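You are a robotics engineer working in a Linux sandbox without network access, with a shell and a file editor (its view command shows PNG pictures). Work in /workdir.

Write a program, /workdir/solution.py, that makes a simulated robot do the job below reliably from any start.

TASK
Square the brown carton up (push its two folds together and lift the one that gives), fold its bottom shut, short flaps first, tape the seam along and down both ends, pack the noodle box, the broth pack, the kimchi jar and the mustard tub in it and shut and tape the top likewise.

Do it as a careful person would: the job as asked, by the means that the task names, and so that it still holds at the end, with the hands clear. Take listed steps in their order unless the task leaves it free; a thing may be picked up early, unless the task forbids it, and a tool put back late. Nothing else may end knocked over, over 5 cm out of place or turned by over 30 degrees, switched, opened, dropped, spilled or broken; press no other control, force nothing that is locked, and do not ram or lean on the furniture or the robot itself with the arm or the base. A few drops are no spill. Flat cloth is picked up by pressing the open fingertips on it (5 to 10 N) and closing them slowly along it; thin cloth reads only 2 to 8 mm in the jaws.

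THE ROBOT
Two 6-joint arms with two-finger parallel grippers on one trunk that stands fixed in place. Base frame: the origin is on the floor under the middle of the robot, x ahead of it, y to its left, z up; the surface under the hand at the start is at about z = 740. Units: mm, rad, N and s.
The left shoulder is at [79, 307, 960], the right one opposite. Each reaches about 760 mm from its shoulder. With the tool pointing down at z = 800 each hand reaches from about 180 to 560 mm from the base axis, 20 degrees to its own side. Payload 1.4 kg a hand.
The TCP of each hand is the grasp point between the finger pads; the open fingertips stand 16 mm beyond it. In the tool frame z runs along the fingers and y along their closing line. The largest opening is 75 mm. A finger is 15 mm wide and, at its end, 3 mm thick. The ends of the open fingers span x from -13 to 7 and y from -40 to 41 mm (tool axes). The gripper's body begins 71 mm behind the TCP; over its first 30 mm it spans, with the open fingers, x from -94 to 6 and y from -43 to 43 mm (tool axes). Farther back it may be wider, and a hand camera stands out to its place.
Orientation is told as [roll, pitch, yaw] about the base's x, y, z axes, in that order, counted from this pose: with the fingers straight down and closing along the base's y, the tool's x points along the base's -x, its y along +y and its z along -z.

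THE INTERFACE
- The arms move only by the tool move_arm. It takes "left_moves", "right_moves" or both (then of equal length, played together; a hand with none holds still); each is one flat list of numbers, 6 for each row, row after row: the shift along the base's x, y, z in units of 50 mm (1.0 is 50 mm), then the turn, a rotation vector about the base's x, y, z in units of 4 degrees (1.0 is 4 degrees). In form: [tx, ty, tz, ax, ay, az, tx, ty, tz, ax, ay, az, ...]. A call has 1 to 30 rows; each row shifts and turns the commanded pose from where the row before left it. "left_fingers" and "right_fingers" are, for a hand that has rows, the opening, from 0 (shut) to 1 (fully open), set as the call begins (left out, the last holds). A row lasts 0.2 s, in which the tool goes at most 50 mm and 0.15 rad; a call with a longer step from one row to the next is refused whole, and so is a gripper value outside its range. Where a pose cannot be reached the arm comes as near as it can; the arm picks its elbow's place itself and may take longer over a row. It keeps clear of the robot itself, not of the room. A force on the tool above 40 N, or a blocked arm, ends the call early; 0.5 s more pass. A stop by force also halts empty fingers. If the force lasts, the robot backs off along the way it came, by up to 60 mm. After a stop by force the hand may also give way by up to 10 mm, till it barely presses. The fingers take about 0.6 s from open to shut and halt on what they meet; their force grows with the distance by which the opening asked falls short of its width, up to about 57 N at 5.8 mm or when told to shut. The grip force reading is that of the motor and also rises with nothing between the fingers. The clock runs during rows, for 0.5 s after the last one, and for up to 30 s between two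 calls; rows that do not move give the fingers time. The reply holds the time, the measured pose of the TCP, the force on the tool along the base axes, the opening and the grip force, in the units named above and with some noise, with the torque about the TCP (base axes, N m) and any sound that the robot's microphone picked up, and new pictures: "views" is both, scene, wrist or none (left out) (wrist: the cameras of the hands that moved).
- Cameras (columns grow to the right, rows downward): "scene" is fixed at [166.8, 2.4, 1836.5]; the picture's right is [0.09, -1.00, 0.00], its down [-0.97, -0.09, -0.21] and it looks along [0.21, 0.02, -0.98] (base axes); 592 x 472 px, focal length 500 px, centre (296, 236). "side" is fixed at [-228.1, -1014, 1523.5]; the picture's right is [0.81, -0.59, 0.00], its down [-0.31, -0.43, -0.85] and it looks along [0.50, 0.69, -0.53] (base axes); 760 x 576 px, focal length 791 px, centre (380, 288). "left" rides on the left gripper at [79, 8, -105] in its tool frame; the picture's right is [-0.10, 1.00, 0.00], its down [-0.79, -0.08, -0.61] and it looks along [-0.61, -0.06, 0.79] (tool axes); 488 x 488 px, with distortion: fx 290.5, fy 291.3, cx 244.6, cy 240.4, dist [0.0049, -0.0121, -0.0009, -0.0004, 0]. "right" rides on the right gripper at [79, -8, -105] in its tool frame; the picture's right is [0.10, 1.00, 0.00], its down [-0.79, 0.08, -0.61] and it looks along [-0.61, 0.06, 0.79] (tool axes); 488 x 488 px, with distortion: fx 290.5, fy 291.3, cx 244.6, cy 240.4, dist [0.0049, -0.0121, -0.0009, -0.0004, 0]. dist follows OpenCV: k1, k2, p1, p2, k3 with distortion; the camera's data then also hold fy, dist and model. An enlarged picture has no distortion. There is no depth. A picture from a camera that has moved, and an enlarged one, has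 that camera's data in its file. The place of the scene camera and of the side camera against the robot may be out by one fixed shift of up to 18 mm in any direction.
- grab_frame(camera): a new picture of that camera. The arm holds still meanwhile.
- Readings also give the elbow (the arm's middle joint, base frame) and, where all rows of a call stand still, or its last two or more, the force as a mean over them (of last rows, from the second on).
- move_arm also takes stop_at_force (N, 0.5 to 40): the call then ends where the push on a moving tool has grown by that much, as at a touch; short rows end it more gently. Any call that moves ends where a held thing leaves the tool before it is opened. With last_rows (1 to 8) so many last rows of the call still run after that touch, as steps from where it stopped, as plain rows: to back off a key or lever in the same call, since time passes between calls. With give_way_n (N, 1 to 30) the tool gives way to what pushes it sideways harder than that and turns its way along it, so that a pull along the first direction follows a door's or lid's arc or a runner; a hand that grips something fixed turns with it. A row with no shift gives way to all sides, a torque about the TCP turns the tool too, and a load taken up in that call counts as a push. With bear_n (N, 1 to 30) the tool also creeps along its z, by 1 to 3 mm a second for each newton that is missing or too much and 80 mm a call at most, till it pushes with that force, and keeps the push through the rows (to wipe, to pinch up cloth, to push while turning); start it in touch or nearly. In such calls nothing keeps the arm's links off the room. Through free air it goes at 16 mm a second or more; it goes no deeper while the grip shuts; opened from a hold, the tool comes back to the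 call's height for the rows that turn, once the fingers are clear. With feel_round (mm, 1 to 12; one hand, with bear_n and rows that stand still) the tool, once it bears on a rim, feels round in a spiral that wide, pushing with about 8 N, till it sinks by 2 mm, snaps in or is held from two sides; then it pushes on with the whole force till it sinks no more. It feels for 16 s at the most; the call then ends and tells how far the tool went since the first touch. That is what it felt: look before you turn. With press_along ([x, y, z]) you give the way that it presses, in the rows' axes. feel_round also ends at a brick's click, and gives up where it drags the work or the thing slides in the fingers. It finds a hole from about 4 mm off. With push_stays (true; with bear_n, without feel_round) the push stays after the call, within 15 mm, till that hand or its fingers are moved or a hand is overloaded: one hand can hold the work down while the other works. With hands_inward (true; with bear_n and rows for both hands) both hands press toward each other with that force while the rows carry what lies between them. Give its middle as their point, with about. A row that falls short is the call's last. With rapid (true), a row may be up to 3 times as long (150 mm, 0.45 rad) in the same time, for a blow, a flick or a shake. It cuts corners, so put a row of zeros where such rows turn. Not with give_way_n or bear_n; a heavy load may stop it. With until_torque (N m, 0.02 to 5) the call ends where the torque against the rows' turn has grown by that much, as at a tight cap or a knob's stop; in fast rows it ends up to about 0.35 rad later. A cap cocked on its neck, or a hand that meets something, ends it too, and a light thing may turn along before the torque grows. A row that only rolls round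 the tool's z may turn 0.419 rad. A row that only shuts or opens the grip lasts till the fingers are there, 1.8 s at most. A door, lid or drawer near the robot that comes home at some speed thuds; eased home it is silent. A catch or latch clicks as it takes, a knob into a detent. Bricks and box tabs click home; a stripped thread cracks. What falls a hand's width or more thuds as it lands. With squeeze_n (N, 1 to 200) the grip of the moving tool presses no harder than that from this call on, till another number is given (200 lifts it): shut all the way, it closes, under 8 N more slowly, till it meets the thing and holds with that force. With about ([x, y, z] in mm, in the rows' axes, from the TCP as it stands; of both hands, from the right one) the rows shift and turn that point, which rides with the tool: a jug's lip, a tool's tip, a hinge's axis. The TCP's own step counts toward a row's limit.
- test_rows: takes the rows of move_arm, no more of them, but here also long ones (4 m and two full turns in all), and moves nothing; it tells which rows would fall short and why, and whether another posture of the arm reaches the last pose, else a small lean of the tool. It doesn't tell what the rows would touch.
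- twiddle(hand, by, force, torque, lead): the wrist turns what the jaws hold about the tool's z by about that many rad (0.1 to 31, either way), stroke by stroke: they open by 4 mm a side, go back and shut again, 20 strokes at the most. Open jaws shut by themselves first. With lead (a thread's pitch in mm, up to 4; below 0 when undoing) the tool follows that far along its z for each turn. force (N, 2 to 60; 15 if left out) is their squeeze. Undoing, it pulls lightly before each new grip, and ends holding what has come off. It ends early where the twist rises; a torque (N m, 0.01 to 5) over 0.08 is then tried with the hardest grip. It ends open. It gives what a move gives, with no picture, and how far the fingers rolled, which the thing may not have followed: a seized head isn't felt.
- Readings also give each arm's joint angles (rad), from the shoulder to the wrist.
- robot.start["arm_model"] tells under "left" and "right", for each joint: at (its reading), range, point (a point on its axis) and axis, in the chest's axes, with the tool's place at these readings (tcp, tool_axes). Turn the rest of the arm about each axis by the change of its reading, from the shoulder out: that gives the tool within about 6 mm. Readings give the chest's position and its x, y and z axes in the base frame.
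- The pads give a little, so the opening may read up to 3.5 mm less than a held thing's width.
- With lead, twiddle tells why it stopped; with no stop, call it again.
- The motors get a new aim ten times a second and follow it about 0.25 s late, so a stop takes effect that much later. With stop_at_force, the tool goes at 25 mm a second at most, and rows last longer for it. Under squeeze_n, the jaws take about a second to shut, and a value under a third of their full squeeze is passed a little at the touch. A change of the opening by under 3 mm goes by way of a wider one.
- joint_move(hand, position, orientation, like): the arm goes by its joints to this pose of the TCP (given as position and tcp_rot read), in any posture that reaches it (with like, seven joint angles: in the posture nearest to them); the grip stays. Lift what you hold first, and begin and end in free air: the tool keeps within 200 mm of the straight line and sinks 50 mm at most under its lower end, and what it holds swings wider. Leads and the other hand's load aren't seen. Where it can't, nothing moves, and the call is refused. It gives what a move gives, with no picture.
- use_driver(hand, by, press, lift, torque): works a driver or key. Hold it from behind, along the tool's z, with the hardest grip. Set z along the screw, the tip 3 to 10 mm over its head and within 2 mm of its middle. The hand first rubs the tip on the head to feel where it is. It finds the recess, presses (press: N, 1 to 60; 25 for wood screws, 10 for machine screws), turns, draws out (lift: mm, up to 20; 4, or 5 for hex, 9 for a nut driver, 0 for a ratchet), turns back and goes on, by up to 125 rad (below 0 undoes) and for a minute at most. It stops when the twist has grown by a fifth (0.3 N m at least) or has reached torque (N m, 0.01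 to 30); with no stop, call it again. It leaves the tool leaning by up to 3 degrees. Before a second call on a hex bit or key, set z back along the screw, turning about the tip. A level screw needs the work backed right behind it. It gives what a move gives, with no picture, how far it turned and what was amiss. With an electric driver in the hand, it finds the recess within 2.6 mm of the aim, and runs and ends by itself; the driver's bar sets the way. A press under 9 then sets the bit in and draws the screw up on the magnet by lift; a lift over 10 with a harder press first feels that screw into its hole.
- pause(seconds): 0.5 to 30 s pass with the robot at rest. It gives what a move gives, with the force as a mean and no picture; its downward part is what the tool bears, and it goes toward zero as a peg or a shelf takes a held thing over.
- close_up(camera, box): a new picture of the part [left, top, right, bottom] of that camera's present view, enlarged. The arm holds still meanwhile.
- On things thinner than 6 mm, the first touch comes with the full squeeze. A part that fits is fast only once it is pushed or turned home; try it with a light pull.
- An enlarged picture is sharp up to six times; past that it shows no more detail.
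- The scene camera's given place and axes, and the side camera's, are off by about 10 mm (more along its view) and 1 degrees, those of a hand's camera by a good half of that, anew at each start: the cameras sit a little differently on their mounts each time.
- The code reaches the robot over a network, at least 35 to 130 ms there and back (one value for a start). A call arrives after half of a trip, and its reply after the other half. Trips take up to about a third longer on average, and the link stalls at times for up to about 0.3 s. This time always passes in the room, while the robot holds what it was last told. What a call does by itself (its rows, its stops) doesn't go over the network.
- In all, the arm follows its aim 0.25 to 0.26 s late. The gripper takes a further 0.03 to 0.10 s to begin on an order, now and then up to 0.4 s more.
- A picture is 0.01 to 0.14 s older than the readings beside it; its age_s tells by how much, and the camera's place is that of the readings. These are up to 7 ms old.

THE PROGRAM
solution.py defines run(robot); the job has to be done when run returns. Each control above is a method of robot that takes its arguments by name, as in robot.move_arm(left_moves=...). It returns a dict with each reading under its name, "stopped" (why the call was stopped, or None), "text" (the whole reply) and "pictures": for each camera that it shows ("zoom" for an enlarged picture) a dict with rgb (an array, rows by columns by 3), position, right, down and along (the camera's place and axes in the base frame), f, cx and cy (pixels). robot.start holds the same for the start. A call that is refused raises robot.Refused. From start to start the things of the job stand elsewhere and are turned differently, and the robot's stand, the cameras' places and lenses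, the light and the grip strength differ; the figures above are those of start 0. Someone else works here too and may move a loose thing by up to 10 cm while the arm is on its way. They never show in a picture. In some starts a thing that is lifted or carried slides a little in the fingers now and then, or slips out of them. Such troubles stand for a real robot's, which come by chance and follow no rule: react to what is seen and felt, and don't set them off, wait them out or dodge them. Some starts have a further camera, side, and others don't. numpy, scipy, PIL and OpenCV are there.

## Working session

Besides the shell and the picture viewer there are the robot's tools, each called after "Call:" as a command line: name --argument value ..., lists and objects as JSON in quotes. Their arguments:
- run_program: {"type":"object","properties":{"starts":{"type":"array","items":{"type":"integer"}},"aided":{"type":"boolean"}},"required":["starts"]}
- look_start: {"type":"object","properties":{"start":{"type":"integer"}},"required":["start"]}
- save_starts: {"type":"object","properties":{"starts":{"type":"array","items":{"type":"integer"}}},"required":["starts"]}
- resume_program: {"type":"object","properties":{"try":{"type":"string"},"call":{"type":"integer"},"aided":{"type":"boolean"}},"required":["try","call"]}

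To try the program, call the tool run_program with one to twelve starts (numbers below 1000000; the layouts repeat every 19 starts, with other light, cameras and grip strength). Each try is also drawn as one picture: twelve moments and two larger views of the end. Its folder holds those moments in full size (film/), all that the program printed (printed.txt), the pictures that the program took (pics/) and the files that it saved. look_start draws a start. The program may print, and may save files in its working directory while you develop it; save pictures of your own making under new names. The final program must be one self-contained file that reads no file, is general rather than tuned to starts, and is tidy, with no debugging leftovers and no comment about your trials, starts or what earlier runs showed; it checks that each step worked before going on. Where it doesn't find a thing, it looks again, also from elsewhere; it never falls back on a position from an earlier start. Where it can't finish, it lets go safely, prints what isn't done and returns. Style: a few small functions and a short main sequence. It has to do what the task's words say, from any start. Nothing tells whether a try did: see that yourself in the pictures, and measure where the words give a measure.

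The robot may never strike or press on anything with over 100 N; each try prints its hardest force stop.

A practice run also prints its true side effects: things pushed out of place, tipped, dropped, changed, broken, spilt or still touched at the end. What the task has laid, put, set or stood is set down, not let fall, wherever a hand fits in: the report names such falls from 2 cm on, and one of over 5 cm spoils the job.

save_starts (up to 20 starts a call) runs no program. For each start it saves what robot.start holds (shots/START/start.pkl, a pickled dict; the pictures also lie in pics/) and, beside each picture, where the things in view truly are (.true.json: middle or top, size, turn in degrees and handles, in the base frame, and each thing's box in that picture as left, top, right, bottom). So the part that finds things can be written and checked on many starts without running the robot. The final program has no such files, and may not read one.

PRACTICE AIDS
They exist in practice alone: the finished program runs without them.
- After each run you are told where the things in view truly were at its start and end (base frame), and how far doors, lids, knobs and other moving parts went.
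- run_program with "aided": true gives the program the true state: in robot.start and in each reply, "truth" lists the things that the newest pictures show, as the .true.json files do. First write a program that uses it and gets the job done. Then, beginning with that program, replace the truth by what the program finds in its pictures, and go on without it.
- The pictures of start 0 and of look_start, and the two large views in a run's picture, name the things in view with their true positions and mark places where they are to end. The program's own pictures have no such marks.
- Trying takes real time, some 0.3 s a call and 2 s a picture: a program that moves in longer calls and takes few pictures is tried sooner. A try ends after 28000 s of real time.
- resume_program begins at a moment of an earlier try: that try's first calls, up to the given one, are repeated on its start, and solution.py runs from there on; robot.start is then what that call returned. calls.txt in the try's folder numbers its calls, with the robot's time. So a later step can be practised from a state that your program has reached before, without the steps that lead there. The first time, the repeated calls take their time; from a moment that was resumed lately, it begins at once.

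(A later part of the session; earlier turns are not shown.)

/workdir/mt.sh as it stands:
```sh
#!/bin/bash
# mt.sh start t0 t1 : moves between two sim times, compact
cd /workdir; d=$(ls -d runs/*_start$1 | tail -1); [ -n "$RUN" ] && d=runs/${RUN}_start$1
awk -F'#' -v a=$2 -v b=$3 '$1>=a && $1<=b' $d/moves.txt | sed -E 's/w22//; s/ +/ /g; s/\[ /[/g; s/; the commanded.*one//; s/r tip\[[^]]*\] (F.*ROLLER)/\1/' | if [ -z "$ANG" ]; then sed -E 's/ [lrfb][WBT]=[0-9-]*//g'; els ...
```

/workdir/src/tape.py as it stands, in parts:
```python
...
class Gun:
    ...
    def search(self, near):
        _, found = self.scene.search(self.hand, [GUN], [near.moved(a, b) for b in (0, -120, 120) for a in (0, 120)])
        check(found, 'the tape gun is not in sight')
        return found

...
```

```bash
cd /workdir && cat src/goods.py
```

```text
# ---------------------------------------------------------------- handling the groceries

def filled(*parts):
    """The corners of convex parts and points between them."""
    return np.unique(np.vstack([(part + (part[:, None] - part) * k / 3).reshape(-1, 3) for part in parts for k in (0, 1)]), axis=0)


HAND_BODY = filled(block(102, 86, 23, vec(-47, 0, -85)), block(34, 50, 34, vec(80, 0, -139)), block(70, 70, 100, vec(-44, 0, -230)))
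OPEN_FINGERS = np.vstack([filled(finger(side, OPENING)[1::2]) for side in (-1, 1)] + [block(101, 124, 10, vec(-45, 0, -62))])
OPEN_HAND = np.vstack([HAND_BODY, OPEN_FINGERS])
GRIP_DEPTH, SQUEEZE, CARRY_HEIGHT, RIM = 19, 45, 875, TABLE + UPRIGHT + FLAP

# Where each thing goes: toward the robot from the carton's middle, the height of what it stands on, how far it may be
# off along and across the carton, the azimuth of the hand's camera, and the earlier thing that shows how the hand errs.
# Last, the fingertips' way in, along the carton and above the table: the hand is nearly as long as the carton, so each
# of its ends enters by a sidestep. The tall stacks stand in the middle, where the short flaps pass them.
Berth = namedtuple('Berth', 'across floor play camera like way')
PACKING = {'noodle box': Berth(-20, 8, (25, 9), -90, None, [(0, 155), (-16, 135), (-16, 105), (14, 98), (14, 58), (0, 55)]),
           'broth pack': Berth(40, 4, (9, 8), 180, 'noodle box', [(0, 180), (0, 97), (0, 70)]),
           'kimchi jar': Berth(-20, 42, (5, 12), -90, 'noodle box', [(0, 180), (-16, 145), (-16, 110), (0, 104)]),
           'mustard tub': Berth(40, 68, (8, 12), 180, 'broth pack', [(0, 160), (0, 115)])}


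def footprint(name, place):
    length, width, _ = GROCERIES[name].size
    if GROCERIES[name].period == 1:
        return place.world(np.vstack([drum(length * k / 2, 0)[::2] for k in range(3)]))
    return place.world(np.array([(a, b, 0) for a in np.linspace(-0.5, 0.5, 11) * length for b in np.linspace(-0.5, 0.5, 4) * width]))


def obstacles(scene, but):
    """The carton, the robot's platform and the groceries other than one."""
    zones = [PLATFORM, Zone(scene.carton, *scene.shape.size)]
    for name, place in scene.things.items():
        if name != but and place:
            length, width, height = GROCERIES[name].size
            round_one = GROCERIES[name].period == 1
            zones.append(Zone(place, 0, 0, height, width / 2) if round_one else Zone(place, length, width, height))
    return zones


def grasps(name, leans=(0,), rolls=(0,)):
    """Ways to grip a thing from above, each as its awkwardness, the fingertips' place and the tool's axes in its frame."""
    length, _, height = GROCERIES[name].size
    step = 20 if GROCERIES[name].period == 1 else 180 if length > OPENING else 90
    return [(lean / 10 + abs(roll) / 2, (height - GRIP_DEPTH - lean / 5) * Z,
             turn(Z, azimuth) @ turn(Y, -lean) @ turn(X, roll) @ DOWN)
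            for lean, roll, azimuth in product(leans, rolls, range(0, 360, step))]


def tipping_grasps(name, look, tip):
    """Pairs of grasps: of a thing on its side, and of the same thing once a quarter turn of the hand has stood it up."""
    pairs = []
    for end, lean, roll in product((0, 180), (45, 38, 52), (0, 180)):
        R, awkward = turn(Y, lean) @ turn(Z, roll) @ DOWN, abs(lean - 45) / 10
        ways = (look.size[2], turn(Z, end) @ R), (GROCERIES[name].size[2], tip.T @ R)
        pairs.append([(awkward, height / 2 * Z + 5 * Q[:, 2], Q) for height, Q in ways])
    return pairs


def effort(scene, hand, zones, place, grasp, margin=0):
    """How awkward a grasp is at a place, by its lean and by what the hand comes near; infinite where it cannot be made."""
    awkward, P, R = grasp[0], place.world(grasp[1]), place.axes @ grasp[2]
    if not hand.reaches(P, R, margin=margin):
        return np.inf
    points = P + (OPEN_HAND - TIP) @ R.T
    gap = min(points[:, 2].min() - TABLE, *[zone.gap(points) - margin for zone in zones])
    behind = (scene.leaflet.local(points) @ vec(1, 0, -0.45)).max()
    return np.inf if gap < 3 else awkward + max(15 - gap, 0) / 2 + np.clip(behind + margin + 15, 0, 50) / 5


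def packing_grasp(scene, name, place, margin=0):
    """The best upright grasp of the right hand that suits the thing's place in the carton, or None."""
    zones, choices = obstacles(scene, name), grasps(name)[1::2] if name == 'broth pack' else grasps(name)
    costs = [effort(scene, scene.rig.right, zones, place, grasp, margin) for grasp in choices]
    return choices[np.argmin(costs)] if min(costs) < 6 else None


def room_for(scene, name, zones, place):
    """How much bare table a thing would have round it at a place."""
    points = footprint(name, place)
    return min(scene.room_at(points), min(zone.gap(points) for zone in zones) - 6, PLATFORM.gap(points) - 45)


def plan_move(scene, name, drawback, pairs=None):
    """The best free place to which the left hand can bring a thing, and its grasp before and after; or None."""
    hand, start, zones = scene.rig.left, scene.things[name], obstacles(scene, name)
    pairs = pairs or [(grasp, grasp) for grasp in grasps(name, range(0, 51, 10), (0, -10, 10))]
    picks = [(effort(scene, hand, zones, start, first), first, last) for first, last in pairs]
    picks = sorted((pick for pick in picks if pick[0] < np.inf), key=lambda pick: pick[0])[:12]
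    best = (np.inf, None)
    spots = sorted(product(range(200, 640, 12), range(-60, 420, 12)), key=lambda spot: start.distance(Frame(*spot)))
    for spot, by in product(spots if picks else [], sorted(range(-90, 91, 15), key=abs)):
        place = Frame(*spot, start.azimuth + by)
        way = start.distance(place) / 60 + abs(by) / 60 + max(norm(place.origin[:2] - SHOULDER['left'][:2]) - 440, 0) / 20
        if way + picks[0][0] >= best[0]:
            continue
        room = room_for(scene, name, zones, place)
        way += drawback(place) + max(24 - room, 0) / 2 if room > 9 else np.inf
        for cost, first, last in picks:
            if way + cost < best[0]:
                cost += way + effort(scene, hand, zones, place, last) - last[0]
                best = min(best, (cost, (place, first, last)), key=lambda plan: plan[0])
    return best[1]


def locate(scene, name):
    """Where a thing stands. The left hand goes looking for one that is hidden or has fallen, and stands it up if it lies."""
    usual, places = GROCERIES[name], [Frame(x, scene.carton.origin[1] + y) for y in (260, 430) for x in (380, 560, 260)]
    for _ in range(TRIES):
        if scene.things[name]:
            return scene.things[name]
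        looks = toppled(usual) if name in scene.fallen and usual.size[0] < OPENING else {}
        shape, scene.things[name] = scene.search(scene.rig.left, [usual, *looks], [scene.fallen.get(name, places[0]), *places])
        check(shape, 'the %s is not in sight' % name)
        if shape is usual:
            scene.fallen.pop(name, None)
            scene.rig.park()
        else:
            scene.fallen[name] = scene.things[name]
            move_aside(scene, name, lambda place: 0, shape, tipping_grasps(name, shape, looks[shape]))
            scene.fallen[name], scene.things[name] = scene.things[name], None
    raise Failed('the %s would not stand up' % name)


def pick_up(scene, hand, name, grasp, height, look=None):
    """Close in on a thing by the hand's camera, till two looks agree, and grip it."""
    shape, place = look or GROCERIES[name], scene.things[name]

    def behind(distance):
        R = place.axes @ grasp[2]
        P = place.world(grasp[1]) - distance * R[:, 2]
        return P, hand.leaned(P, R)

    hand.go(*hand.route(*behind(70), height), jaws=OPENING)
    for radius, share, distances in ((130, 1, (70, 32)), (45, 1, [32]), (45, 0.7, [32]), (45, 0.5, [32])):
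        seen = scene.close_view(hand).find(shape, place, radius, 20, 3, doubt=0.75 if shape.colour == 'blue' else 0.5)
        scene.things[name] = seen and Frame(*seen.origin[:2], seen.azimuth)
        check(seen and seen.distance(place) < 45 and abs(seen.azimuth - place.azimuth) < 20, 'the %s is not where it was' % name)
        hand.table, agreed = np.clip(seen.origin[2], TABLE - 1, TABLE + 10), seen.distance(place) < 6 and len(distances) == 1
        place = place.toward(Frame(*seen.origin[:2], seen.azimuth, hand.table), share)
        hand.go(*[hand.pose(*behind(distance)) for distance in distances], speed=90)
        if agreed:
            break
    check(hand.go(hand.pose(*behind(0)), stop_at_force=12) or hand.where()[2] < behind(8)[0][2], 'the fingers landed on the %s' % name)
    take_hold(hand, name, behind(0))


def take_hold(hand, name, source):
    hand.holds, hand.source = name, source
    hand.grip(0, rows=7, squeeze_n=SQUEEZE)
    check(abs(hand.width - GROCERIES[name].size[:2]).min() < 7, 'the fingers missed the %s' % name)


def let_go(hand, drop, highest=np.inf):
    """Lower what a hand holds till it stands, which it should within a drop, and open the jaws a little."""
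    check(hand.width > 25, 'the %s slipped out of the fingers' % hand.holds)
    check(hand.lower(drop, 4)[2] < highest, 'the %s would not go down to its place' % hand.holds)
    hand.grip(hand.width + 10, rows=3)
    hand.holds = None


def put_back(hand):
    """Set what a hand holds down where it was picked up."""
    P, R = hand.source
    hand.go(*hand.route(P + 12 * Z, R, max(hand.where()[2], RIM + 80)), speed=120)
    let_go(hand, 40)


def move_aside(scene, name, drawback, look=None, pairs=None):
    """Bring a thing elsewhere with the left hand: just above the table where the way is free, else over what stands on it."""
    hand, start, zones = scene.rig.left, locate(scene, name), obstacles(scene, name)
    plan = plan_move(scene, name, drawback, pairs)
    check(plan, 'there is no room to move the %s' % name)
    place, first, last = plan
    pick_up(scene, hand, name, first, CARRY_HEIGHT, look)
    way = [start.toward(place, k / 6) for k in range(7)]
    P, R = place.world(last[1]) + (hand.table - TABLE + 12) * Z, place.axes @ last[2]
    if first is last and all(room_for(scene, name, zones, at) > 9 and effort(scene, hand, zones, at, last) < 9 for at in way[1:-1]):
        aims = [hand.pose(at.world(last[1]) + (hand.table - TABLE + 22) * Z, at.axes @ last[2]) for at in way[1:]]
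        hand.go(*hand.rise(P[2] + 10), *aims, hand.pose(P, R), speed=120)
    else:
        hand.go(*hand.route(P, R, P[2] + 70), speed=150)
    let_go(hand, 40)
    scene.things[name] = place
    hand.leave(-45 * R[:, 2], speed=100)
    hand.go(*hand.rise(CARRY_HEIGHT))
    scene.find_carton()


def make_room(scene, name, drawback, crowds, keep=()):
    """As long as a thing cannot be moved, clear the others out of ever wider zones."""
    for zones in crowds:
        if plan_move(scene, name, drawback):
            return
        clear(scene, zones, [*keep, name])


def clear(scene, zones, keep=(), within=0):
    """Move the groceries that stand in or close to these zones, if possible to where they will not be in the way again."""
    def gap(name, place, zones):
        return min(zone.gap(footprint(name, place)) for zone in zones)

    def drawback(place):
        return np.inf if gap(name, place, zones + [turning_zone(scene)]) < 10 else 4 * (gap(name, place, [handover_zone(scene)]) < 10)

    for name in sorted(scene.things, key=lambda name: -locate(scene, name).origin[1]):
        if name not in keep and gap(name, scene.things[name], zones) <= within:
            crowds = [zones + [Zone(scene.things[name], *GROCERIES[name].size[:2], margin=margin)] for margin in (45, 90)]
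            make_room(scene, name, drawback, crowds, keep)
            persist(scene, move_aside, name, drawback)


def turning_zone(scene):
    return Zone(scene.station, 0, 0, margin=165)


def handover_zone(scene, margin=0):
    return Zone(scene.station.moved(205, 50), 90, 170, margin=margin)


def bring_near(scene, name):
    """Have the left hand bring a thing to where the right one can grip it for packing."""
    def drawback(place):
        if place.origin[1] > 200 or place.distance(scene.things[name]) < 20 or not packing_grasp(scene, name, place):
            return np.inf
        return next((8 - margin for margin in (8, 4) if packing_grasp(scene, name, place, margin)), 10)

    around = Zone(locate(scene, name), *GROCERIES[name].size[:2], margin=60)
    make_room(scene, name, drawback, [[handover_zone(scene)], [handover_zone(scene, 30)], [handover_zone(scene, 60), around]])
    move_aside(scene, name, drawback)


def find_packed(scene, name):
    berth = PACKING[name]
    return scene.find_inside(GROCERIES[name], scene.carton.moved(0, berth.across, berth.floor))


def in_carton(scene, name):
    """The tool's axes for packing a thing, and the point of the tool under that thing."""
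    return aim(-Z, scene.carton.moved(by=PACKING[name].camera - 90).along), TIP + (GROCERIES[name].size[2] - GRIP_DEPTH) * Z


def fetch(scene, name):
    """Pick a thing up with the right hand and carry it over the carton; after two failures, from another place."""
    turn_to(scene, UPRIGHT, 90, 9, leeway=4)
    scene.fetches[name] += 1
    if scene.fetches[name] % 3 == 0:
        bring_near(scene, name)
    for _ in range(2):
        if not packing_grasp(scene, name, locate(scene, name)):
            bring_near(scene, name)
    hand, grasp = scene.rig.right, packing_grasp(scene, name, scene.things[name])
    check(grasp, 'the right hand cannot grip the %s' % name)
    pick_up(scene, hand, name, grasp, RIM + 35)
    R, foot = in_carton(scene, name)
    hand.go(*hand.route(scene.carton.at(0, PACKING[name].across / 2, UPRIGHT + 45) - scene.errors[name], R, RIM + 25, foot), speed=150)


def take_again(scene, name, seen):
    """Grip a thing that stands in the carton, and lift it a little."""
    hand, (R, foot) = scene.rig.right, in_carton(scene, name)
    P = seen - scene.errors[name] + (hand.table - TABLE) * Z
    hand.go(*hand.route(P + 30 * Z, R, RIM + 15, foot), jaws=GROCERIES[name].size[int(name == 'noodle box')] + 15)
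    hand.go(hand.pose(P, R, point=foot), stop_at_force=12)
    take_hold(hand, name, (hand.where(), R))
    hand.shift(20 * Z, speed=60)


def stow(scene, name):
    """Lower a thing to its berth, let go, and look how far from the hand's readings it stands."""
    hand, berth, (R, foot) = scene.rig.right, PACKING[name], in_carton(scene, name)
    way = [scene.carton.at(along, berth.across, hand.table - TABLE + z) - scene.errors[name] for along, z in berth.way]
    way = [P for P in way[:-1] if P[2] < hand.where()[2] + 15] + way[-1:]
    hand.go(*[hand.pose(P, hand.leaned(P, R)) for P in way], speed=80)
    standing = hand.table + berth.floor + (foot - TIP)[2]
    let_go(hand, hand.where()[2] - standing + 25, standing + 24)
    scene.things.pop(name, None)
    left_at = hand.where(foot)
    hand.go(*hand.rise(RIM + 35), speed=120)
    scene.find_carton()
    seen = find_packed(scene, name)
    if seen is not None:
        change = (seen - left_at - scene.errors[name]) * (1, 1, 0)
        scene.errors[name] = scene.errors[name] + change - 0.5 * (change @ R[:, 0]) * R[:, 0]


def pack(scene, name):
    """Put a thing into the carton, look where it came to stand, and set that right; one that fell in is set down anew."""
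    berth = PACKING[name]
    scene.errors.setdefault(name, scene.errors.get(berth.like, ZERO))
    if name in scene.things and (scene.things[name] or find_packed(scene, name) is None):
        fetch(scene, name)
        stow(scene, name)
    for _ in range(3):
        seen = find_packed(scene, name)
        if seen is None or name not in scene.things and np.all(abs(scene.carton.local(seen)[:2] - (0, berth.across)) < berth.play):
            return
        take_again(scene, name, seen)
        stow(scene, name)
```

```bash
cd /workdir && RUN=081 W=200 ./mt.sh 83 1036 1060; echo; RUN=081 W=200 ./mt.sh 92 1002 1016; echo ; RUN=081 W=200 ./mt.sh 82 385 405
```

```text
1039#465 lay_strip l tip[442 -154 858] F[-2 2 24] w41 BOX[455 -99 797 139]
1040#466 roll F[0 0 4] ROLLER[67 0 8] 
1041#467 roll F[-0 0 2] ROLLER[82 1 6] heard: rip 
1042#468 roll F[0 -2 2] ROLLER[96 0 5] heard: rip 
1043#469 gauge F[0 -1 -2] ROLLER[94 -1 7] 
1045#470 go F[-0 0 -4] ROLLER[144 -0 -16] 
1046#471 bear F[-1 1 -4] ROLLER[133 3 -16] 
1047#472 bear F[-2 2 -5] ROLLER[133 1 -18] 
1048#473 roll F[-2 2 -4] ROLLER[131 2 -18] heard: snap, rip 
1050#474 go F[0 0 -5] ROLLER[129 1 68] 
1052#475 relax l tip[445 -159 871] F[1 1 9] w41 
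1054#476 tape l tip[443 -158 929] F[2 -2 1] w75 BOX[410 -160 797 138]
1059#477 tape l tip[178 536 1005] F[1 1 0] w75 BOX[459 -101 797 138]

1005#453 lay_strip l tip[428 -164 851] F[-1 1 24] w41 BOX[441 -104 797 144]
1006#454 roll F[1 1 4] ROLLER[66 1 7] 
1007#455 roll F[1 -1 4] ROLLER[80 1 6] heard: rip 
1008#456 roll F[-0 -1 3] ROLLER[96 3 5] heard: rip 
1009#457 gauge F[0 0 -2] ROLLER[94 4 6] 
1011#458 go F[-0 0 -4] ROLLER[146 4 -18] 
1012#459 bear F[-3 1 -4] ROLLER[140 -1 -19] 
1013#460 roll F[-3 2 -4] ROLLER[139 1 -19] heard: snap, rip BOX[441 -104 797 144]
1016#461 go F[0 -1 -6] ROLLER[139 4 67] 

385#176 roll F[1 -1 3] ROLLER[54 1 10] heard: rip 
388#177 lay_strip l tip[425 -128 923] F[1 -1 24] w41 BOX[390 -140 871 145]
389#178 roll F[0 -1 4] ROLLER[68 1 9] 
390#179 roll F[0 -1 1] ROLLER[82 1 9] heard: rip 
391#180 roll F[-0 -1 2] ROLLER[96 1 8] heard: rip BOX[390 -140 871 145]
392#181 gauge F[-0 2 1] ROLLER[94 0 10] 
401#190 _traced_play F[0 -0 -3] ROLLER[143 0 23] right hand out of reach, approached as far as the arm can: row 1 (row 1: the arm would meet the robot's body; short by 9.0 mm and 0.0 rad) BOX[390 -140
401#190 _traced_play F[0 -0 -3] ROLLER[143 0 23] right hand out of reach, approached as far as the arm can: row 1 (row 1: the arm would meet the robot's body; short by 9.0 mm and 0.0 rad) 
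401#190 _traced_play F[0 -0 -3] ROLLER[143 0 23] right hand out of reach, approached as far as the arm can: row 1 (row 1: the arm would meet the robot's body; short by 9.0 mm and 0.0 rad) 
401#190 _traced_play F[0 -0 -3] ROLLER[143 0 23] right hand out of reach, approached as far as the arm can: row 1 (row 1: the arm would meet the robot's body; short by 9.0 mm and 0.0 rad) 
401#190 _traced_play F[0 -0 -3] ROLLER[143 0 23] right hand out of reach, approached as far as the arm can: row 1 (row 1: the arm would meet the robot's body; short by 9.0 mm and 0.0 rad) 
401#190 _traced_play F[0 -0 -3] ROLLER[143 0 23] right hand out of reach, approached as far as the arm can: row 1 (row 1: the arm would meet the robot's body; short by 9.0 mm and 0.0 rad) 
401#190 _traced_play F[0 -0 -3] ROLLER[143 0 23] right hand out of reach, approached as far as the arm can: row 1 (row 1: the arm would meet the robot's body; short by 9.0 mm and 0.0 rad) 
401#190 _traced_play F[0 -0 -3] ROLLER[143 0 23] right hand out of reach, approached as far as the arm can: row 1 (row 1: the arm would meet the robot's body; short by 9.0 mm and 0.0 rad) 
401#190 go F[0 -0 -3] ROLLER[143 0 23] right hand out of reach, approached as far as the arm can: row 1 (row 1: the arm would meet the robot's body; short by 9.0 mm and 0.0 rad) 
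```

```bash
cd /workdir && cat tools/ends.py; cat > tools/tops.py <<'E'
import sys,re,glob
for d in sorted(glob.glob('runs/%s_start*'%sys.argv[1])):
    out=[];cur=[]
    for l in open(d+'/moves.txt'):
        m=re.search(r'#(\d+) (\w+) .*ROLLER\[ *(-?\d+) +(-?\d+) +(-?\d+)\](.*)',l)
        if not m: continue
        n,f,a,b,z,rest=m.groups();a=int(a);z=int(z)
        h=re.search(r'heard: ([a-z, ]*)',rest); s=''.join(w.strip()[0] for w in h[1].split(',') if w.strip()) if h else ''
        if f in('roll','bear') :
            key = 'F' if a<-105 and z<0 else 'L' if a>108 and z<0 else 'T' if abs(int(b))<25 else None
            if key is None: continue
            if cur and cur[-1][0]=='L' and key!='L': out.append(cur);cur=[]
            cur.append((key,a,z,s))
    out.append(cur)
    for c in out:
        F=[x for x in c if x[0]=='F']; T=[x for x in c if x[0]=='T']; L=[x for x in c if x[0]=='L']
        print(d[-2:], 'F',sum(x[3].count('r') for x in F),'T',sum(x[3].count('r') for x in T),[x[1] for x in T if x[3]], 'end',T[-1][1] if T else '', 'L a%s'%(L[-1][1] if L else ''),' '.join('%d%s'%(x[2],x[3]) for x in L if x[3]))
E
python3 tools/tops.py 081; python3 tools/tops.py 079; grep -n "def down_last_end" -A12 old/src_077/tape.py
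```

```text
import re, sys, glob
for f in sorted(glob.glob('/workdir/runs/%s_start*/moves.txt' % sys.argv[1])):
    out = []; last = None
    for l in open(f):
        m = re.search(r'#(\d+) (\w+) .*ROLLER\[\s*(-?\d+)\s+(-?\d+)\s+(-?\d+)\]', l)
        if not m: continue
        a, b, z = map(int, m.groups()[2:]); kind = m[2]
        if kind in ('roll', 'bear') and abs(b) < 20 and z < 2 and abs(a) > 100:
            side = 'F' if a < 0 else 'L'
            if last != (side, int(m[1]) - 1): out.append('\n   %s#%s a%d:' % (side, m[1], a))
            last = (side, int(m[1])); h = re.search(r'heard: ([a-z, ]+)', l)
            out.append('%s%d%s' % ('b' if kind == 'bear' else '', z, '(' + ''.join(w.strip()[0] for w in h[1].split(',')) + ')' if h else ''))
    print(f.split('/')[3], ' '.join(out))
78 F 0 T 14 [-101, -100, -100, -77, -58, -45, -29, -14, 1, 29, 41, 54, 80, 96] end 96 L a117 -16r -38r -49s
78 F 0 T 13 [-105, -103, -103, -77, -59, -45, -30, -1, 13, 27, 41, 80, 96] end 96 L a119 -17r -37r -49s
79 F 3 T 10 [-77, -58, -44, -27, 0, 15, 43, 55, 81, 96] end 96 L a134 -15r -26r -49r -45s
79 F 3 T 11 [-95, -78, -57, -44, -12, 0, 15, 43, 56, 82, 97] end 97 L a136 -17r -49r -46s
80 F 3 T 9 [-77, -59, -29, -12, 14, 29, 56, 67, 96] end 96 L a124 -15r -37r -48s
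80 F 3 T 10 [-93, -79, -59, -30, -1, 14, 28, 56, 68, 96] end 96 L a125 -15r -16r -37r -48s
81 F 3 T 10 [-75, -44, -29, -13, 2, 26, 42, 66, 81, 97] end 97 L a126 -15r -17r -38r -47s
81 F 4 T 10 [-78, -58, -44, -28, -13, 15, 30, 55, 67, 98] end 98 L a134 -17r -38r -46s
82 F 3 T 23 [-104, -103, -103, -93, -59, -29, -13, 0, 28, 41, 54, 82, 96, -77, -60, -29, -12, 0, 15, 42, 55, 81, 97] end 97 L a118 -16r -15r -48r -46s
82 F 0 T 13 [-104, -103, -103, -78, -57, -44, -28, -13, 1, 27, 42, 67, 81] end 96 L a125 -16r -37r -48s
83 F 3 T 11 [-97, -77, -59, -44, -30, -13, 16, 30, 55, 68, 96] end 96 L a123 -15r -28r -38r -46s
83 F 3 T 11 [-94, -77, -59, -44, -13, 1, 13, 41, 56, 82, 96] end 96 L a131 -18sr
83 F 3 T 10 [-82, -59, -43, -28, 2, 14, 44, 56, 81, 97] end 97 L a126 -16r -37r -45s
84 F 3 T 12 [-86, -79, -62, -46, -32, -13, 2, 27, 42, 55, 80, 96] end 96 L a112 -15r -15r -37r -48s
84 F 3 T 10 [-78, -59, -30, -14, 14, 27, 54, 66, 81, 97] end 97 L a121 -15r -26r -38r -48s
88 F 3 T 11 [-97, -79, -59, -46, -29, -11, 15, 26, 45, 67, 80] end 96 L a121 -17r -15r -38r -47s
88 F 3 T 11 [-99, -78, -59, -45, -12, 2, 14, 42, 56, 82, 96] end 96 L a128 -17r -37r -47s
89 F 3 T 12 [-97, -77, -58, -43, -28, -13, 15, 29, 43, 55, 80, 96] end 96 L a113 -16r -37r -49s
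89 F 3 T 12 [-96, -76, -59, -43, -30, -12, 15, 27, 42, 66, 79, 97] end 97 L a116 -16r -38r -49s
90 F 3 T 11 [-77, -59, -45, -29, -12, 2, 26, 44, 67, 80, 96] end 96 L a111 -16r -19r -38r -46s
90 F 3 T 10 [-77, -59, -43, -29, 0, 13, 42, 56, 66, 97] end 97 L a125 -16r -26r -37r -46s
92 F 3 T 10 [-75, -57, -44, -30, -14, 15, 28, 57, 67, 97] end 97 L a130 -14r -27r -48r -46s
92 F 3 T 10 [-79, -58, -44, -29, 2, 14, 43, 57, 80, 96] end 96 L a139 -19sr
92 F 3 T 10 [-96, -78, -60, -30, -13, 3, 28, 43, 66, 96] end 96 L a129 -16r -28r -38r -46s
94 F 3 T 9 [-75, -58, -43, -28, 1, 17, 40, 64, 79] end 96 L a148 -19r -25r -48r -46s
94 F 3 T 10 [-98, -76, -61, -43, -18, 10, 24, 42, 67, 96] end 96 L a154 -17r -48r -44s
63 F 0 T 13 [-104, -103, -103, -77, -58, -29, -13, 14, 27, 42, 67, 80, 96] end 96 L a123 -12r -24r -48r -46s
63 F 0 T 12 [-103, -102, -102, -75, -59, -30, -13, 15, 28, 56, 66, 80] end 95 L a126 -12r -47r -48s
64 F 3 T 9 [-78, -59, -28, 1, 15, 29, 57, 66, 96] end 96 L a127 -14r -24r -45s
64 F 3 T 10 [-98, -79, -60, -45, 2, 15, 40, 54, 81, 97] end 97 L a133 -15r -23r -48r -45s
66 F 2 T 12 [-96, -78, -59, -46, -29, -11, 4, 28, 41, 55, 67, 97] end 97 L a109 
66 F 0 T 2 [106, 106] end 107 L a111 -49s
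66 F 2 T 11 [-78, -57, -43, -30, -13, 14, 27, 42, 55, 79, 95] end 95 L a112 -9r -24r -37r -49s
67 F 3 T 8 [-77, -57, -29, -13, 11, 40, 56, 85] end 98 L a132 -12r -23r -48r -47s
67 F 3 T 11 [-97, -78, -59, -44, -28, -13, 14, 29, 56, 66, 97] end 97 L a131 -15r -24r -48r -48s
68 F 3 T 10 [-77, -59, -44, -29, -13, 16, 28, 56, 65, 94] end 94 L a128 -13r -24r -48r -46s
68 F 3 T 9 [-79, -59, -12, 1, 16, 43, 55, 80, 96] end 96 L a133 -13r -23r -47r -46s
71 F 3 T 10 [-95, -79, -59, -29, -13, 15, 29, 55, 65, 80] end 96 L a111 -11r -37r -46s
71 F 4 T 10 [-81, -60, -44, -27, 1, 15, 42, 55, 80, 95] end 95 L a126 -11r -24r -48r -47s
72 F 3 T 11 [-96, -79, -57, -44, -29, 0, 14, 30, 56, 82, 93] end 93 L a129 -11r -23r -49r -47s
72 F 3 T 11 [-98, -79, -59, -44, -13, 5, 15, 42, 54, 65, 96] end 96 L a134 -13r -24r -47r -47s
73 F 3 T 10 [-93, -79, -58, -28, -13, 15, 29, 57, 65, 96] end 96 L a130 -13r -24r -47r -45s
73 F 3 T 10 [-97, -78, -59, -12, 1, 15, 44, 56, 79, 96] end 96 L a138 -18sr
73 F 3 T 10 [-93, -79, -60, -28, -13, 15, 27, 55, 79, 97] end 97 L a133 -15r -23r -48r -46s
74 F 0 T 13 [-104, -104, -104, -96, -75, -58, -31, -14, 14, 28, 56, 65, 97] end 97 L a130 -12r -23r -47r -48s
74 F 3 T 10 [-98, -78, -58, -29, -14, 14, 30, 56, 65, 96] end 96 L a129 -13r -23r -48r -46s
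75 F 9 T 33 [-99, -75, -58, -44, -10, 0, 28, 56, 81, 103, 71, -99, -77, -59, -43, -6, -5, 26, 39, 78, 97, 104, -77, -59, -44, -30, -11, 14, 41, 56, 62, 77, 96] end 96 L a116 
75 F 3 T 13 [-97, -78, -59, -44, -29, -5, -18, -7, 26, 41, 53, 59, 97] end 97 L a148 -15r -45rs
75 F 2 T 8 [-96, -78, -56, -7, -5, 26, 40, 80] end 97 L a109 
75 F 4 T 9 [-78, -60, -45, -28, 3, 17, 43, 78, 97] end 97 L a124 
75 F 2 T 11 [-93, -100, -81, -60, -43, -11, 1, 29, 43, 64, 98] end 98 L a128 
75 F 5 T 10 [-98, -77, -57, -43, -29, 0, 28, 41, 64, 81] end 140 L a128 
75 F 0 T 0 [] end 106 L a 
76 F 3 T 11 [-94, -77, -58, -43, -30, -14, 15, 28, 57, 68, 95] end 95 L a124 -13r -24r -48r -47s
76 F 3 T 10 [-96, -79, -61, -12, 1, 15, 42, 56, 81, 96] end 96 L a132 -13r -24r -47r -47s
77 F 2 T 11 [-99, -76, -57, -43, -29, -2, 16, 42, 56, 80, 94] end 94 L a138 -17r -35r -48r -47s
77 F 3 T 10 [-96, -74, -59, -28, -12, 1, 27, 57, 65, 96] end 96 L a151 -12r -48rs
192:    def down_last_end(self):
193-        self.gauge(-Z, self.TOP * Z)
194-        self.go((103, 0, 26, 47), (143, 0, 26, 50), (143, 0, -12, 50))
195-        self.drift = np.clip(self.where() - (143, 0, -12), -10, 10)
196-        self.feel(vec(126, 0, -12) - self.drift, 50, -1.5 * X, 5)
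197-        self.roll([(0, 0, -13, 50)], -X, 3.5)
198-        self.stick([(0, 0, z, 50) for z in (*np.linspace(-13, self.DEPTH, 4), self.DEPTH)], -X, 6, 2)
199-
200-    def cut(self):
201-        """Tip the gun onto its blade till the tape is heard to snap."""
202-        for tilt in (44, 36, 28, 20):
203-            if self.attached:
204-                self.roll([(0, 0, self.DEPTH, tilt)], -X, 4)
```

```bash
cd /workdir && grep -n "down_last_end\|the tape" runs/079_start66/log.txt runs/079_start75/log.txt runs/079_start73/log.txt | cut -c1-170; t=$(grep "down_last_end\|the tape" runs/079_start66/log.txt | head -1 | cut -d'#' -f1); RUN=079 W=150 ./mt.sh 66 $((t-36)) $((t+1)); echo; RUN=081 W=150 ./mt.sh 90 395 432
```

```text
runs/079_start66/log.txt:71:464#214 down_last_end  -> None F(392,-171,927|146) roller[ -4 -11  -1] at[107  -0 -48]
runs/079_start66/log.txt:199:1174#518 down_last_end  -> None F(393,-174,856|142) roller[ -7 -12  -3] at[111  -1 -49]
runs/079_start75/log.txt:59:435#200 down_last_end  FAILED Failed the right hand did not meet the carton
runs/079_start75/log.txt:101:634#327 down_last_end  FAILED Failed the right hand did not meet the carton
runs/079_start75/log.txt:143:817#443 stick ((0,0,-13.00,50),(0,0,-24.67,50),(0,0,-36.33,50),(0,0,-48.00,50)) [-1 -0 -0] 6 2 FAILED Failed the tape gun ran off the carton
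runs/079_start75/log.txt:144:817#443 down_last_end  FAILED Failed the tape gun ran off the carton
runs/079_start75/log.txt:145:829#447 tape 187.00 6 FAILED Failed the tape gun ran off the carton
runs/079_start75/log.txt:174:992#546 down_last_end  -> None F(394,-161,927|138) roller[3 3 1] at[146  -0 -49]
runs/079_start75/log.txt:296:1641#848 stick ((0,0,-13.00,50),(0,0,-24.67,50),(0,0,-36.33,50),(0,0,-48.00,50)) [-1 -0 -0] 6 2 FAILED Failed the tape gun ran off the carton
runs/079_start75/log.txt:297:1641#848 down_last_end  FAILED Failed the tape gun ran off the carton
runs/079_start75/log.txt:298:1653#852 tape 115.50 9 FAILED Failed the tape gun ran off the carton
runs/079_start75/log.txt:326:1802#939 stick ((0,0,-13.00,50),(0,0,-24.67,50),(0,0,-36.33,50),(0,0,-48.00,50)) [-1 -0 -0] 6 2 FAILED Failed the tape gun ran off the carton
runs/079_start75/log.txt:327:1802#939 down_last_end  FAILED Failed the tape gun ran off the carton
runs/079_start75/log.txt:328:1814#943 tape 115.50 9 FAILED Failed the tape gun ran off the carton
runs/079_start75/log.txt:371:2025#1077 stick ((0,0,-13.00,50),(0,0,-24.67,50),(0,0,-36.33,50),(0,0,-48.00,50)) [-1 -0 -0] 6 2 FAILED Failed the tape gun ran off the carto
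runs/079_start75/log.txt:372:2025#1077 down_last_end  FAILED Failed the tape gun ran off the carton
runs/079_start75/log.txt:373:2036#1081 tape 115.50 9 FAILED Failed the tape gun ran off the carton
runs/079_start75/log.txt:394:2168#1157 stick ((-99,0,0,18.00),(-99,0,0,18.00),(-86,0,0,18.00),(-72,0,0,18.00)) [-0 -0 -1] 6.50 2 FAILED Failed the tape tore
runs/079_start75/log.txt:395:2178#1161 tape 115.50 9 FAILED Failed the tape tore
runs/079_start75/log.txt:428:2322#1253 stick ((0,0,-13.00,50),(0,0,-24.67,50),(0,0,-36.33,50),(0,0,-48.00,50)) [-1 -0 -0] 6 2 FAILED Failed the tape gun ran off the carto
runs/079_start75/log.txt:429:2322#1253 down_last_end  FAILED Failed the tape gun ran off the carton
runs/079_start75/log.txt:430:2334#1257 tape 115.50 9 FAILED Failed the tape gun ran off the carton
runs/079_start73/log.txt:78:496#222 down_last_end  -> None F(383,-179,927|144) roller[7 7 3] at[128  -1 -47]
runs/079_start73/log.txt:179:1039#468 down_last_end  FAILED Failed the tape tore
runs/079_start73/log.txt:180:1050#472 tape 115.50 9 FAILED Failed the tape tore
runs/079_start73/log.txt:207:1172#552 down_last_end  -> None F(389,-171,856|140) roller[2 8 1] at[132   0 -48]
429#186 roll F[-0 1 4] ROLLER[-96 0 12] heard: rip 
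430#187 roll F[-1 0 4] ROLLER[-100 -2 12] 
431#188 roll F[2 -2 2] ROLLER[-93 -0 12] 
432#189 roll F[1 -0 3] ROLLER[-78 1 12] heard: rip 
435#190 change_hold l tip[441 -96 968] F[-2 2 -1] w41 BOX[403 -169 871 144]
436#191 roll F[1 0 3] ROLLER[-59 0 12] heard: rip BOX[403 -168 871 144]
437#192 roll F[2 0 4] ROLLER[-46 0 12] heard: rip 
438#193 roll F[2 -2 3] ROLLER[-29 -1 12] heard: rip 
439#194 roll F[1 0 2] ROLLER[-11 2 12] heard: rip 
441#195 roll F[0 -0 3] ROLLER[4 1 11] heard: rip BOX[404 -168 871 144]
442#196 roll F[1 -1 4] ROLLER[14 0 10] 
443#197 roll F[0 0 5] ROLLER[28 0 11] heard: rip 
444#198 roll F[1 -1 2] ROLLER[41 -0 12] heard: rip 
446#199 roll F[2 0 4] ROLLER[55 -0 13] heard: rip 
449#200 lay_strip l tip[439 -160 928] F[0 -2 24] w41 BOX[403 -168 871 144]
450#201 roll F[1 -1 3] ROLLER[67 0 14] heard: rip 
451#202 roll F[1 -1 2] ROLLER[81 2 15] 
452#203 roll F[2 -0 1] ROLLER[97 2 15] heard: rip 
454#204 gauge F[-1 0 0] ROLLER[97 1 16] 
456#205 go F[1 -1 -3] ROLLER[145 -1 -15] BOX[404 -168 871 144]
457#206 bear F[-1 0 -4] ROLLER[115 7 -7] 
458#207 bear F[-1 1 -3] ROLLER[111 4 -8] 
459#208 bear F[-1 2 -4] ROLLER[110 2 -11] 
460#209 roll F[-3 2 -3] ROLLER[109 2 -11] 
460#210 roll F[-6 5 -3] ROLLER[106 2 -11] heard: rip 
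462#211 roll F[-6 4 -3] ROLLER[106 -0 -23] 
463#212 roll F[-5 5 -3] ROLLER[106 -1 -37] heard: rip 
464#213 roll F[-6 4 -3] ROLLER[107 -1 -48] 
464#214 roll F[-6 4 -3] ROLLER[107 -0 -48] 
465#215 roll F[-4 3 -5] ROLLER[107 -1 -49] 

395#166 roll F[7 -5 -3] ROLLER[-124 -1 -49] heard: rip 
396#167 roll F[6 -4 -3] ROLLER[-123 -1 -49] 
397#168 roll F[5 -5 -5] ROLLER[-123 -0 -39] 
398#169 roll F[6 -5 -6] ROLLER[-123 -0 -28] heard: rip 
398#170 roll F[6 -5 -5] ROLLER[-123 -0 -17] heard: rip 
399#171 roll F[2 -4 -7] ROLLER[-123 -0 -8] 
400#172 gauge F[2 -2 -4] ROLLER[-127 -0 -6] 
403#173 go F[2 0 -2] ROLLER[-97 0 14] heard: rip BOX[405 -160 871 142]
404#174 roll F[-0 0 4] ROLLER[-95 3 11] 
405#175 roll F[-1 -0 4] ROLLER[-99 -0 11] 
406#176 roll F[-0 0 3] ROLLER[-95 -1 11] 
407#177 roll F[1 -2 3] ROLLER[-77 0 11] heard: rip 
410#178 change_hold l tip[446 -91 965] F[-2 0 -0] w42 BOX[408 -166 871 143]
411#179 roll F[1 -1 2] ROLLER[-59 -1 12] heard: rip 
412#180 roll F[1 -1 2] ROLLER[-45 0 12] heard: rip BOX[408 -166 871 143]
413#181 roll F[0 -1 1] ROLLER[-29 -1 12] heard: rip 
415#182 roll F[0 -0 3] ROLLER[-12 1 12] heard: rip BOX[408 -166 871 143]
416#183 roll F[0 0 3] ROLLER[2 2 11] heard: rip 
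417#184 roll F[1 -1 3] ROLLER[13 1 10] 
418#185 roll F[0 -1 4] ROLLER[26 0 9] heard: rip BOX[408 -165 871 143]
420#186 roll F[1 -1 0] ROLLER[44 0 7] heard: rip 
421#187 roll F[1 -0 2] ROLLER[55 0 6] 
424#188 lay_strip l tip[432 -154 939] F[-1 3 25] w41 BOX[402 -174 871 143]
425#189 roll F[1 -1 2] ROLLER[67 1 4] heard: rip 
426#190 roll F[-0 -0 2] ROLLER[80 0 3] heard: rip 
427#191 roll F[0 -1 2] ROLLER[96 1 2] heard: rip 
428#192 gauge F[0 -1 -2] ROLLER[95 1 4] 
431#193 go F[-0 0 -4] ROLLER[147 0 -17] 
432#194 bear F[-0 2 -3] ROLLER[126 6 -11] 
```

```bash
cd /workdir && grep -h "line_up\|station" runs/081_start*/log.txt | cut -c1-110 | head -50; sed -n '/survey/,/SAVED step 6/p' runs/081_start82/log.txt | grep -v "stick\|wrist\|bear\|gauge" | cut -c1-140 | tail -42
```

```text
458#185 line_up  -> None F(396,-185,927|150) roller[-3 -1 -1] at[ 67 129 -20]
1137#475 line_up  -> None F(396,-188,856|147) roller[-7 -2 -3] at[ 61 127 -21]
425#191 line_up  -> None F(404,-161,927|145) roller[12  4  4] at[ 56 127 -21]
1027#470 line_up  -> None F(407,-156,856|140) roller[9 3 4] at[ 52 127 -19]
363#159 line_up  -> None F(405,-160,927|146) roller[5 2 2] at[ 59 127 -22]
969#435 line_up  -> None F(403,-167,856|143) roller[3 1 1] at[ 56 128 -20]
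388#166 line_up  -> None F(387,-171,927|141) roller[9 3 4] at[ 53 130 -19]
1014#449 line_up  -> None F(391,-174,856|144) roller[6 2 2] at[ 51 127 -23]
353#151 line_up  -> None F(384,-142,927|143) roller[4 2 2] at[ 58 129 -22]
493#243 line_up  -> None F(386,-144,927|145) roller[2 1 1] at[ 59 130 -23]
1321#611 line_up  -> None F(398,-129,856|149) roller[0 0 0] at[ 59 129 -22]
379#160 line_up  -> None F(397,-163,927|141) roller[9 3 4] at[ 50 130 -21]
1004#440 line_up  -> None F(399,-160,856|137) roller[7 2 3] at[ 50 127 -20]
1161#529 line_up  -> None F(396,-162,856|136) roller[7 3 3] at[ 49 129 -22]
356#157 line_up  -> None F(396,-85,927|147) roller[9 3 3] at[ 55 129 -20]
986#455 line_up  -> None F(396,-87,856|146) roller[2 1 1] at[ 58 128 -20]
415#175 line_up  -> None F(412,-144,927|140) roller[8 3 3] at[ 47 128 -21]
1306#605 line_up  -> None F(410,-146,856|136) roller[4 1 1] at[ 49 127 -23]
330#144 line_up  -> None F(402,-161,927|146) roller[-0 -0 -0] at[ 58 128 -22]
1032#461 line_up  -> None F(397,-167,856|142) roller[-1 -0 -0] at[ 62 133 -19]
389#163 line_up  -> None F(391,-162,927|141) roller[6 2 2] at[ 56 129 -21]
1392#617 line_up  -> None F(394,-157,855|137) roller[4 1 2] at[ 56 127 -21]
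417#174 line_up  -> None F(389,-178,927|145) roller[12  4  5] at[ 53 128 -19]
971#428 line_up  -> None F(387,-178,856|143) roller[8 3 3] at[ 54 129 -21]
1101#507 line_up  -> None F(390,-176,856|142) roller[9 3 4] at[ 54 129 -21]
398#173 line_up  -> None F(397,-168,927|137) roller[20  7  8] at[ 48 129 -21]
992#451 line_up  -> None F(408,-156,856|141) roller[16  6  6] at[ 49 125 -21]
 54#23 let_go l 40 -> None [486 349 783]
 58#27 find_carton  -> F(402,-102,740|90) h9 misfit 0.8 
 72#32 drag F(400,-55,740|90) -> None 
 76#34 find_carton  -> F(402,-62,740|89) h9 misfit 0.7 
106#48 pry r [405 136 739] [ 396 -260  746] R [0 1 0] -> [ 396 -240  753] 
136#60 square_up  -> None 
140#62 find_carton (,,,) () -> F(409,-26,740|88) h157 misfit 1.1 14.0 
142#63 ======== SAVED step 2
161#71 stand_up 187.00 -> None 
166#73 find_carton (,,,) (,,,) -> F(407,-111,740|89) h262 misfit 1.4 11.4 rW=88
168#74 ======== SAVED step 3
197#81 find_carton (,,,) -> F(407,-101,740|91) h262 misfit 1.4 rW=87 rB=96
197#81 fold_short_flaps 187.00 -> None 
199#82 ======== SAVED step 4
235#94 find_carton (,,) (,,) (,,) -> F(412,-97,740|93) h236 misfit 1.7 1.9 4.7 rW=88 rB=96
235#94 fold_long_flaps 187.00 -> None 
237#95 ======== SAVED step 5
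252#101 swivel 187.00 F(400,-121,740|148) 6 -> None 
259#103 find_carton  -> F(401,-116,740|153) h236 misfit 2.2 fB=51
276#109 swivel 187.00 F(400,-121,740|144) 6 -> None 
282#111 find_carton  -> F(400,-121,740|143) h236 misfit 2.1 fB=51
294#119 seize ([25  0 27],R) -> None F(403,-398,738|-4) w21.9
302#124 lay F(480,-504,740|56) -> None F(480,-504,738|56) w59.8
316#132 seize ([50  0 27],R) -> None F(481,-512,748|56) w21.9
318#133 take  -> None F(481,-512,748|56) w21.9
337#138 hold_both_flaps l F(400,-121,927|143) -> [ -0  -0 -22] 
353#151 line_up  -> None F(384,-142,927|143) roller[4 2 2] at[ 58 129 -22]
401#190 down_last_end  FAILED Failed a pose was out of reach
415#199 tape 187.00 6 FAILED Failed a pose was out of reach
434#208 put_down  -> None F(481,-512,748|56) w59.8
442#213 back_off  -> None 
442#214 find_carton  -> F(397,-128,740|145) h190 misfit 2.1 rB=96 fB=90
456#224 seize ([50  0 27],R) -> None F(483,-508,748|56) w21.9
458#225 take  -> None F(483,-508,748|56) w21.9
478#230 hold_both_flaps l F(397,-128,927|145) -> [ -0  -0 -22] 
493#243 line_up  -> None F(386,-144,927|145) roller[2 1 1] at[ 59 130 -23]
543#283 down_last_end  -> None F(386,-144,927|145) roller[  0 -14   0] at[117   0 -48]
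574#297 put_down  -> None F(483,-508,748|56) w59.8
578#299 find_carton (,,,) -> F(403,-134,740|148) h190 misfit 2.2 fB=90
578#299 is_shut  -> True 
578#299 tape 187.00 6 -> None 
579#300 ======== SAVED step 6
```

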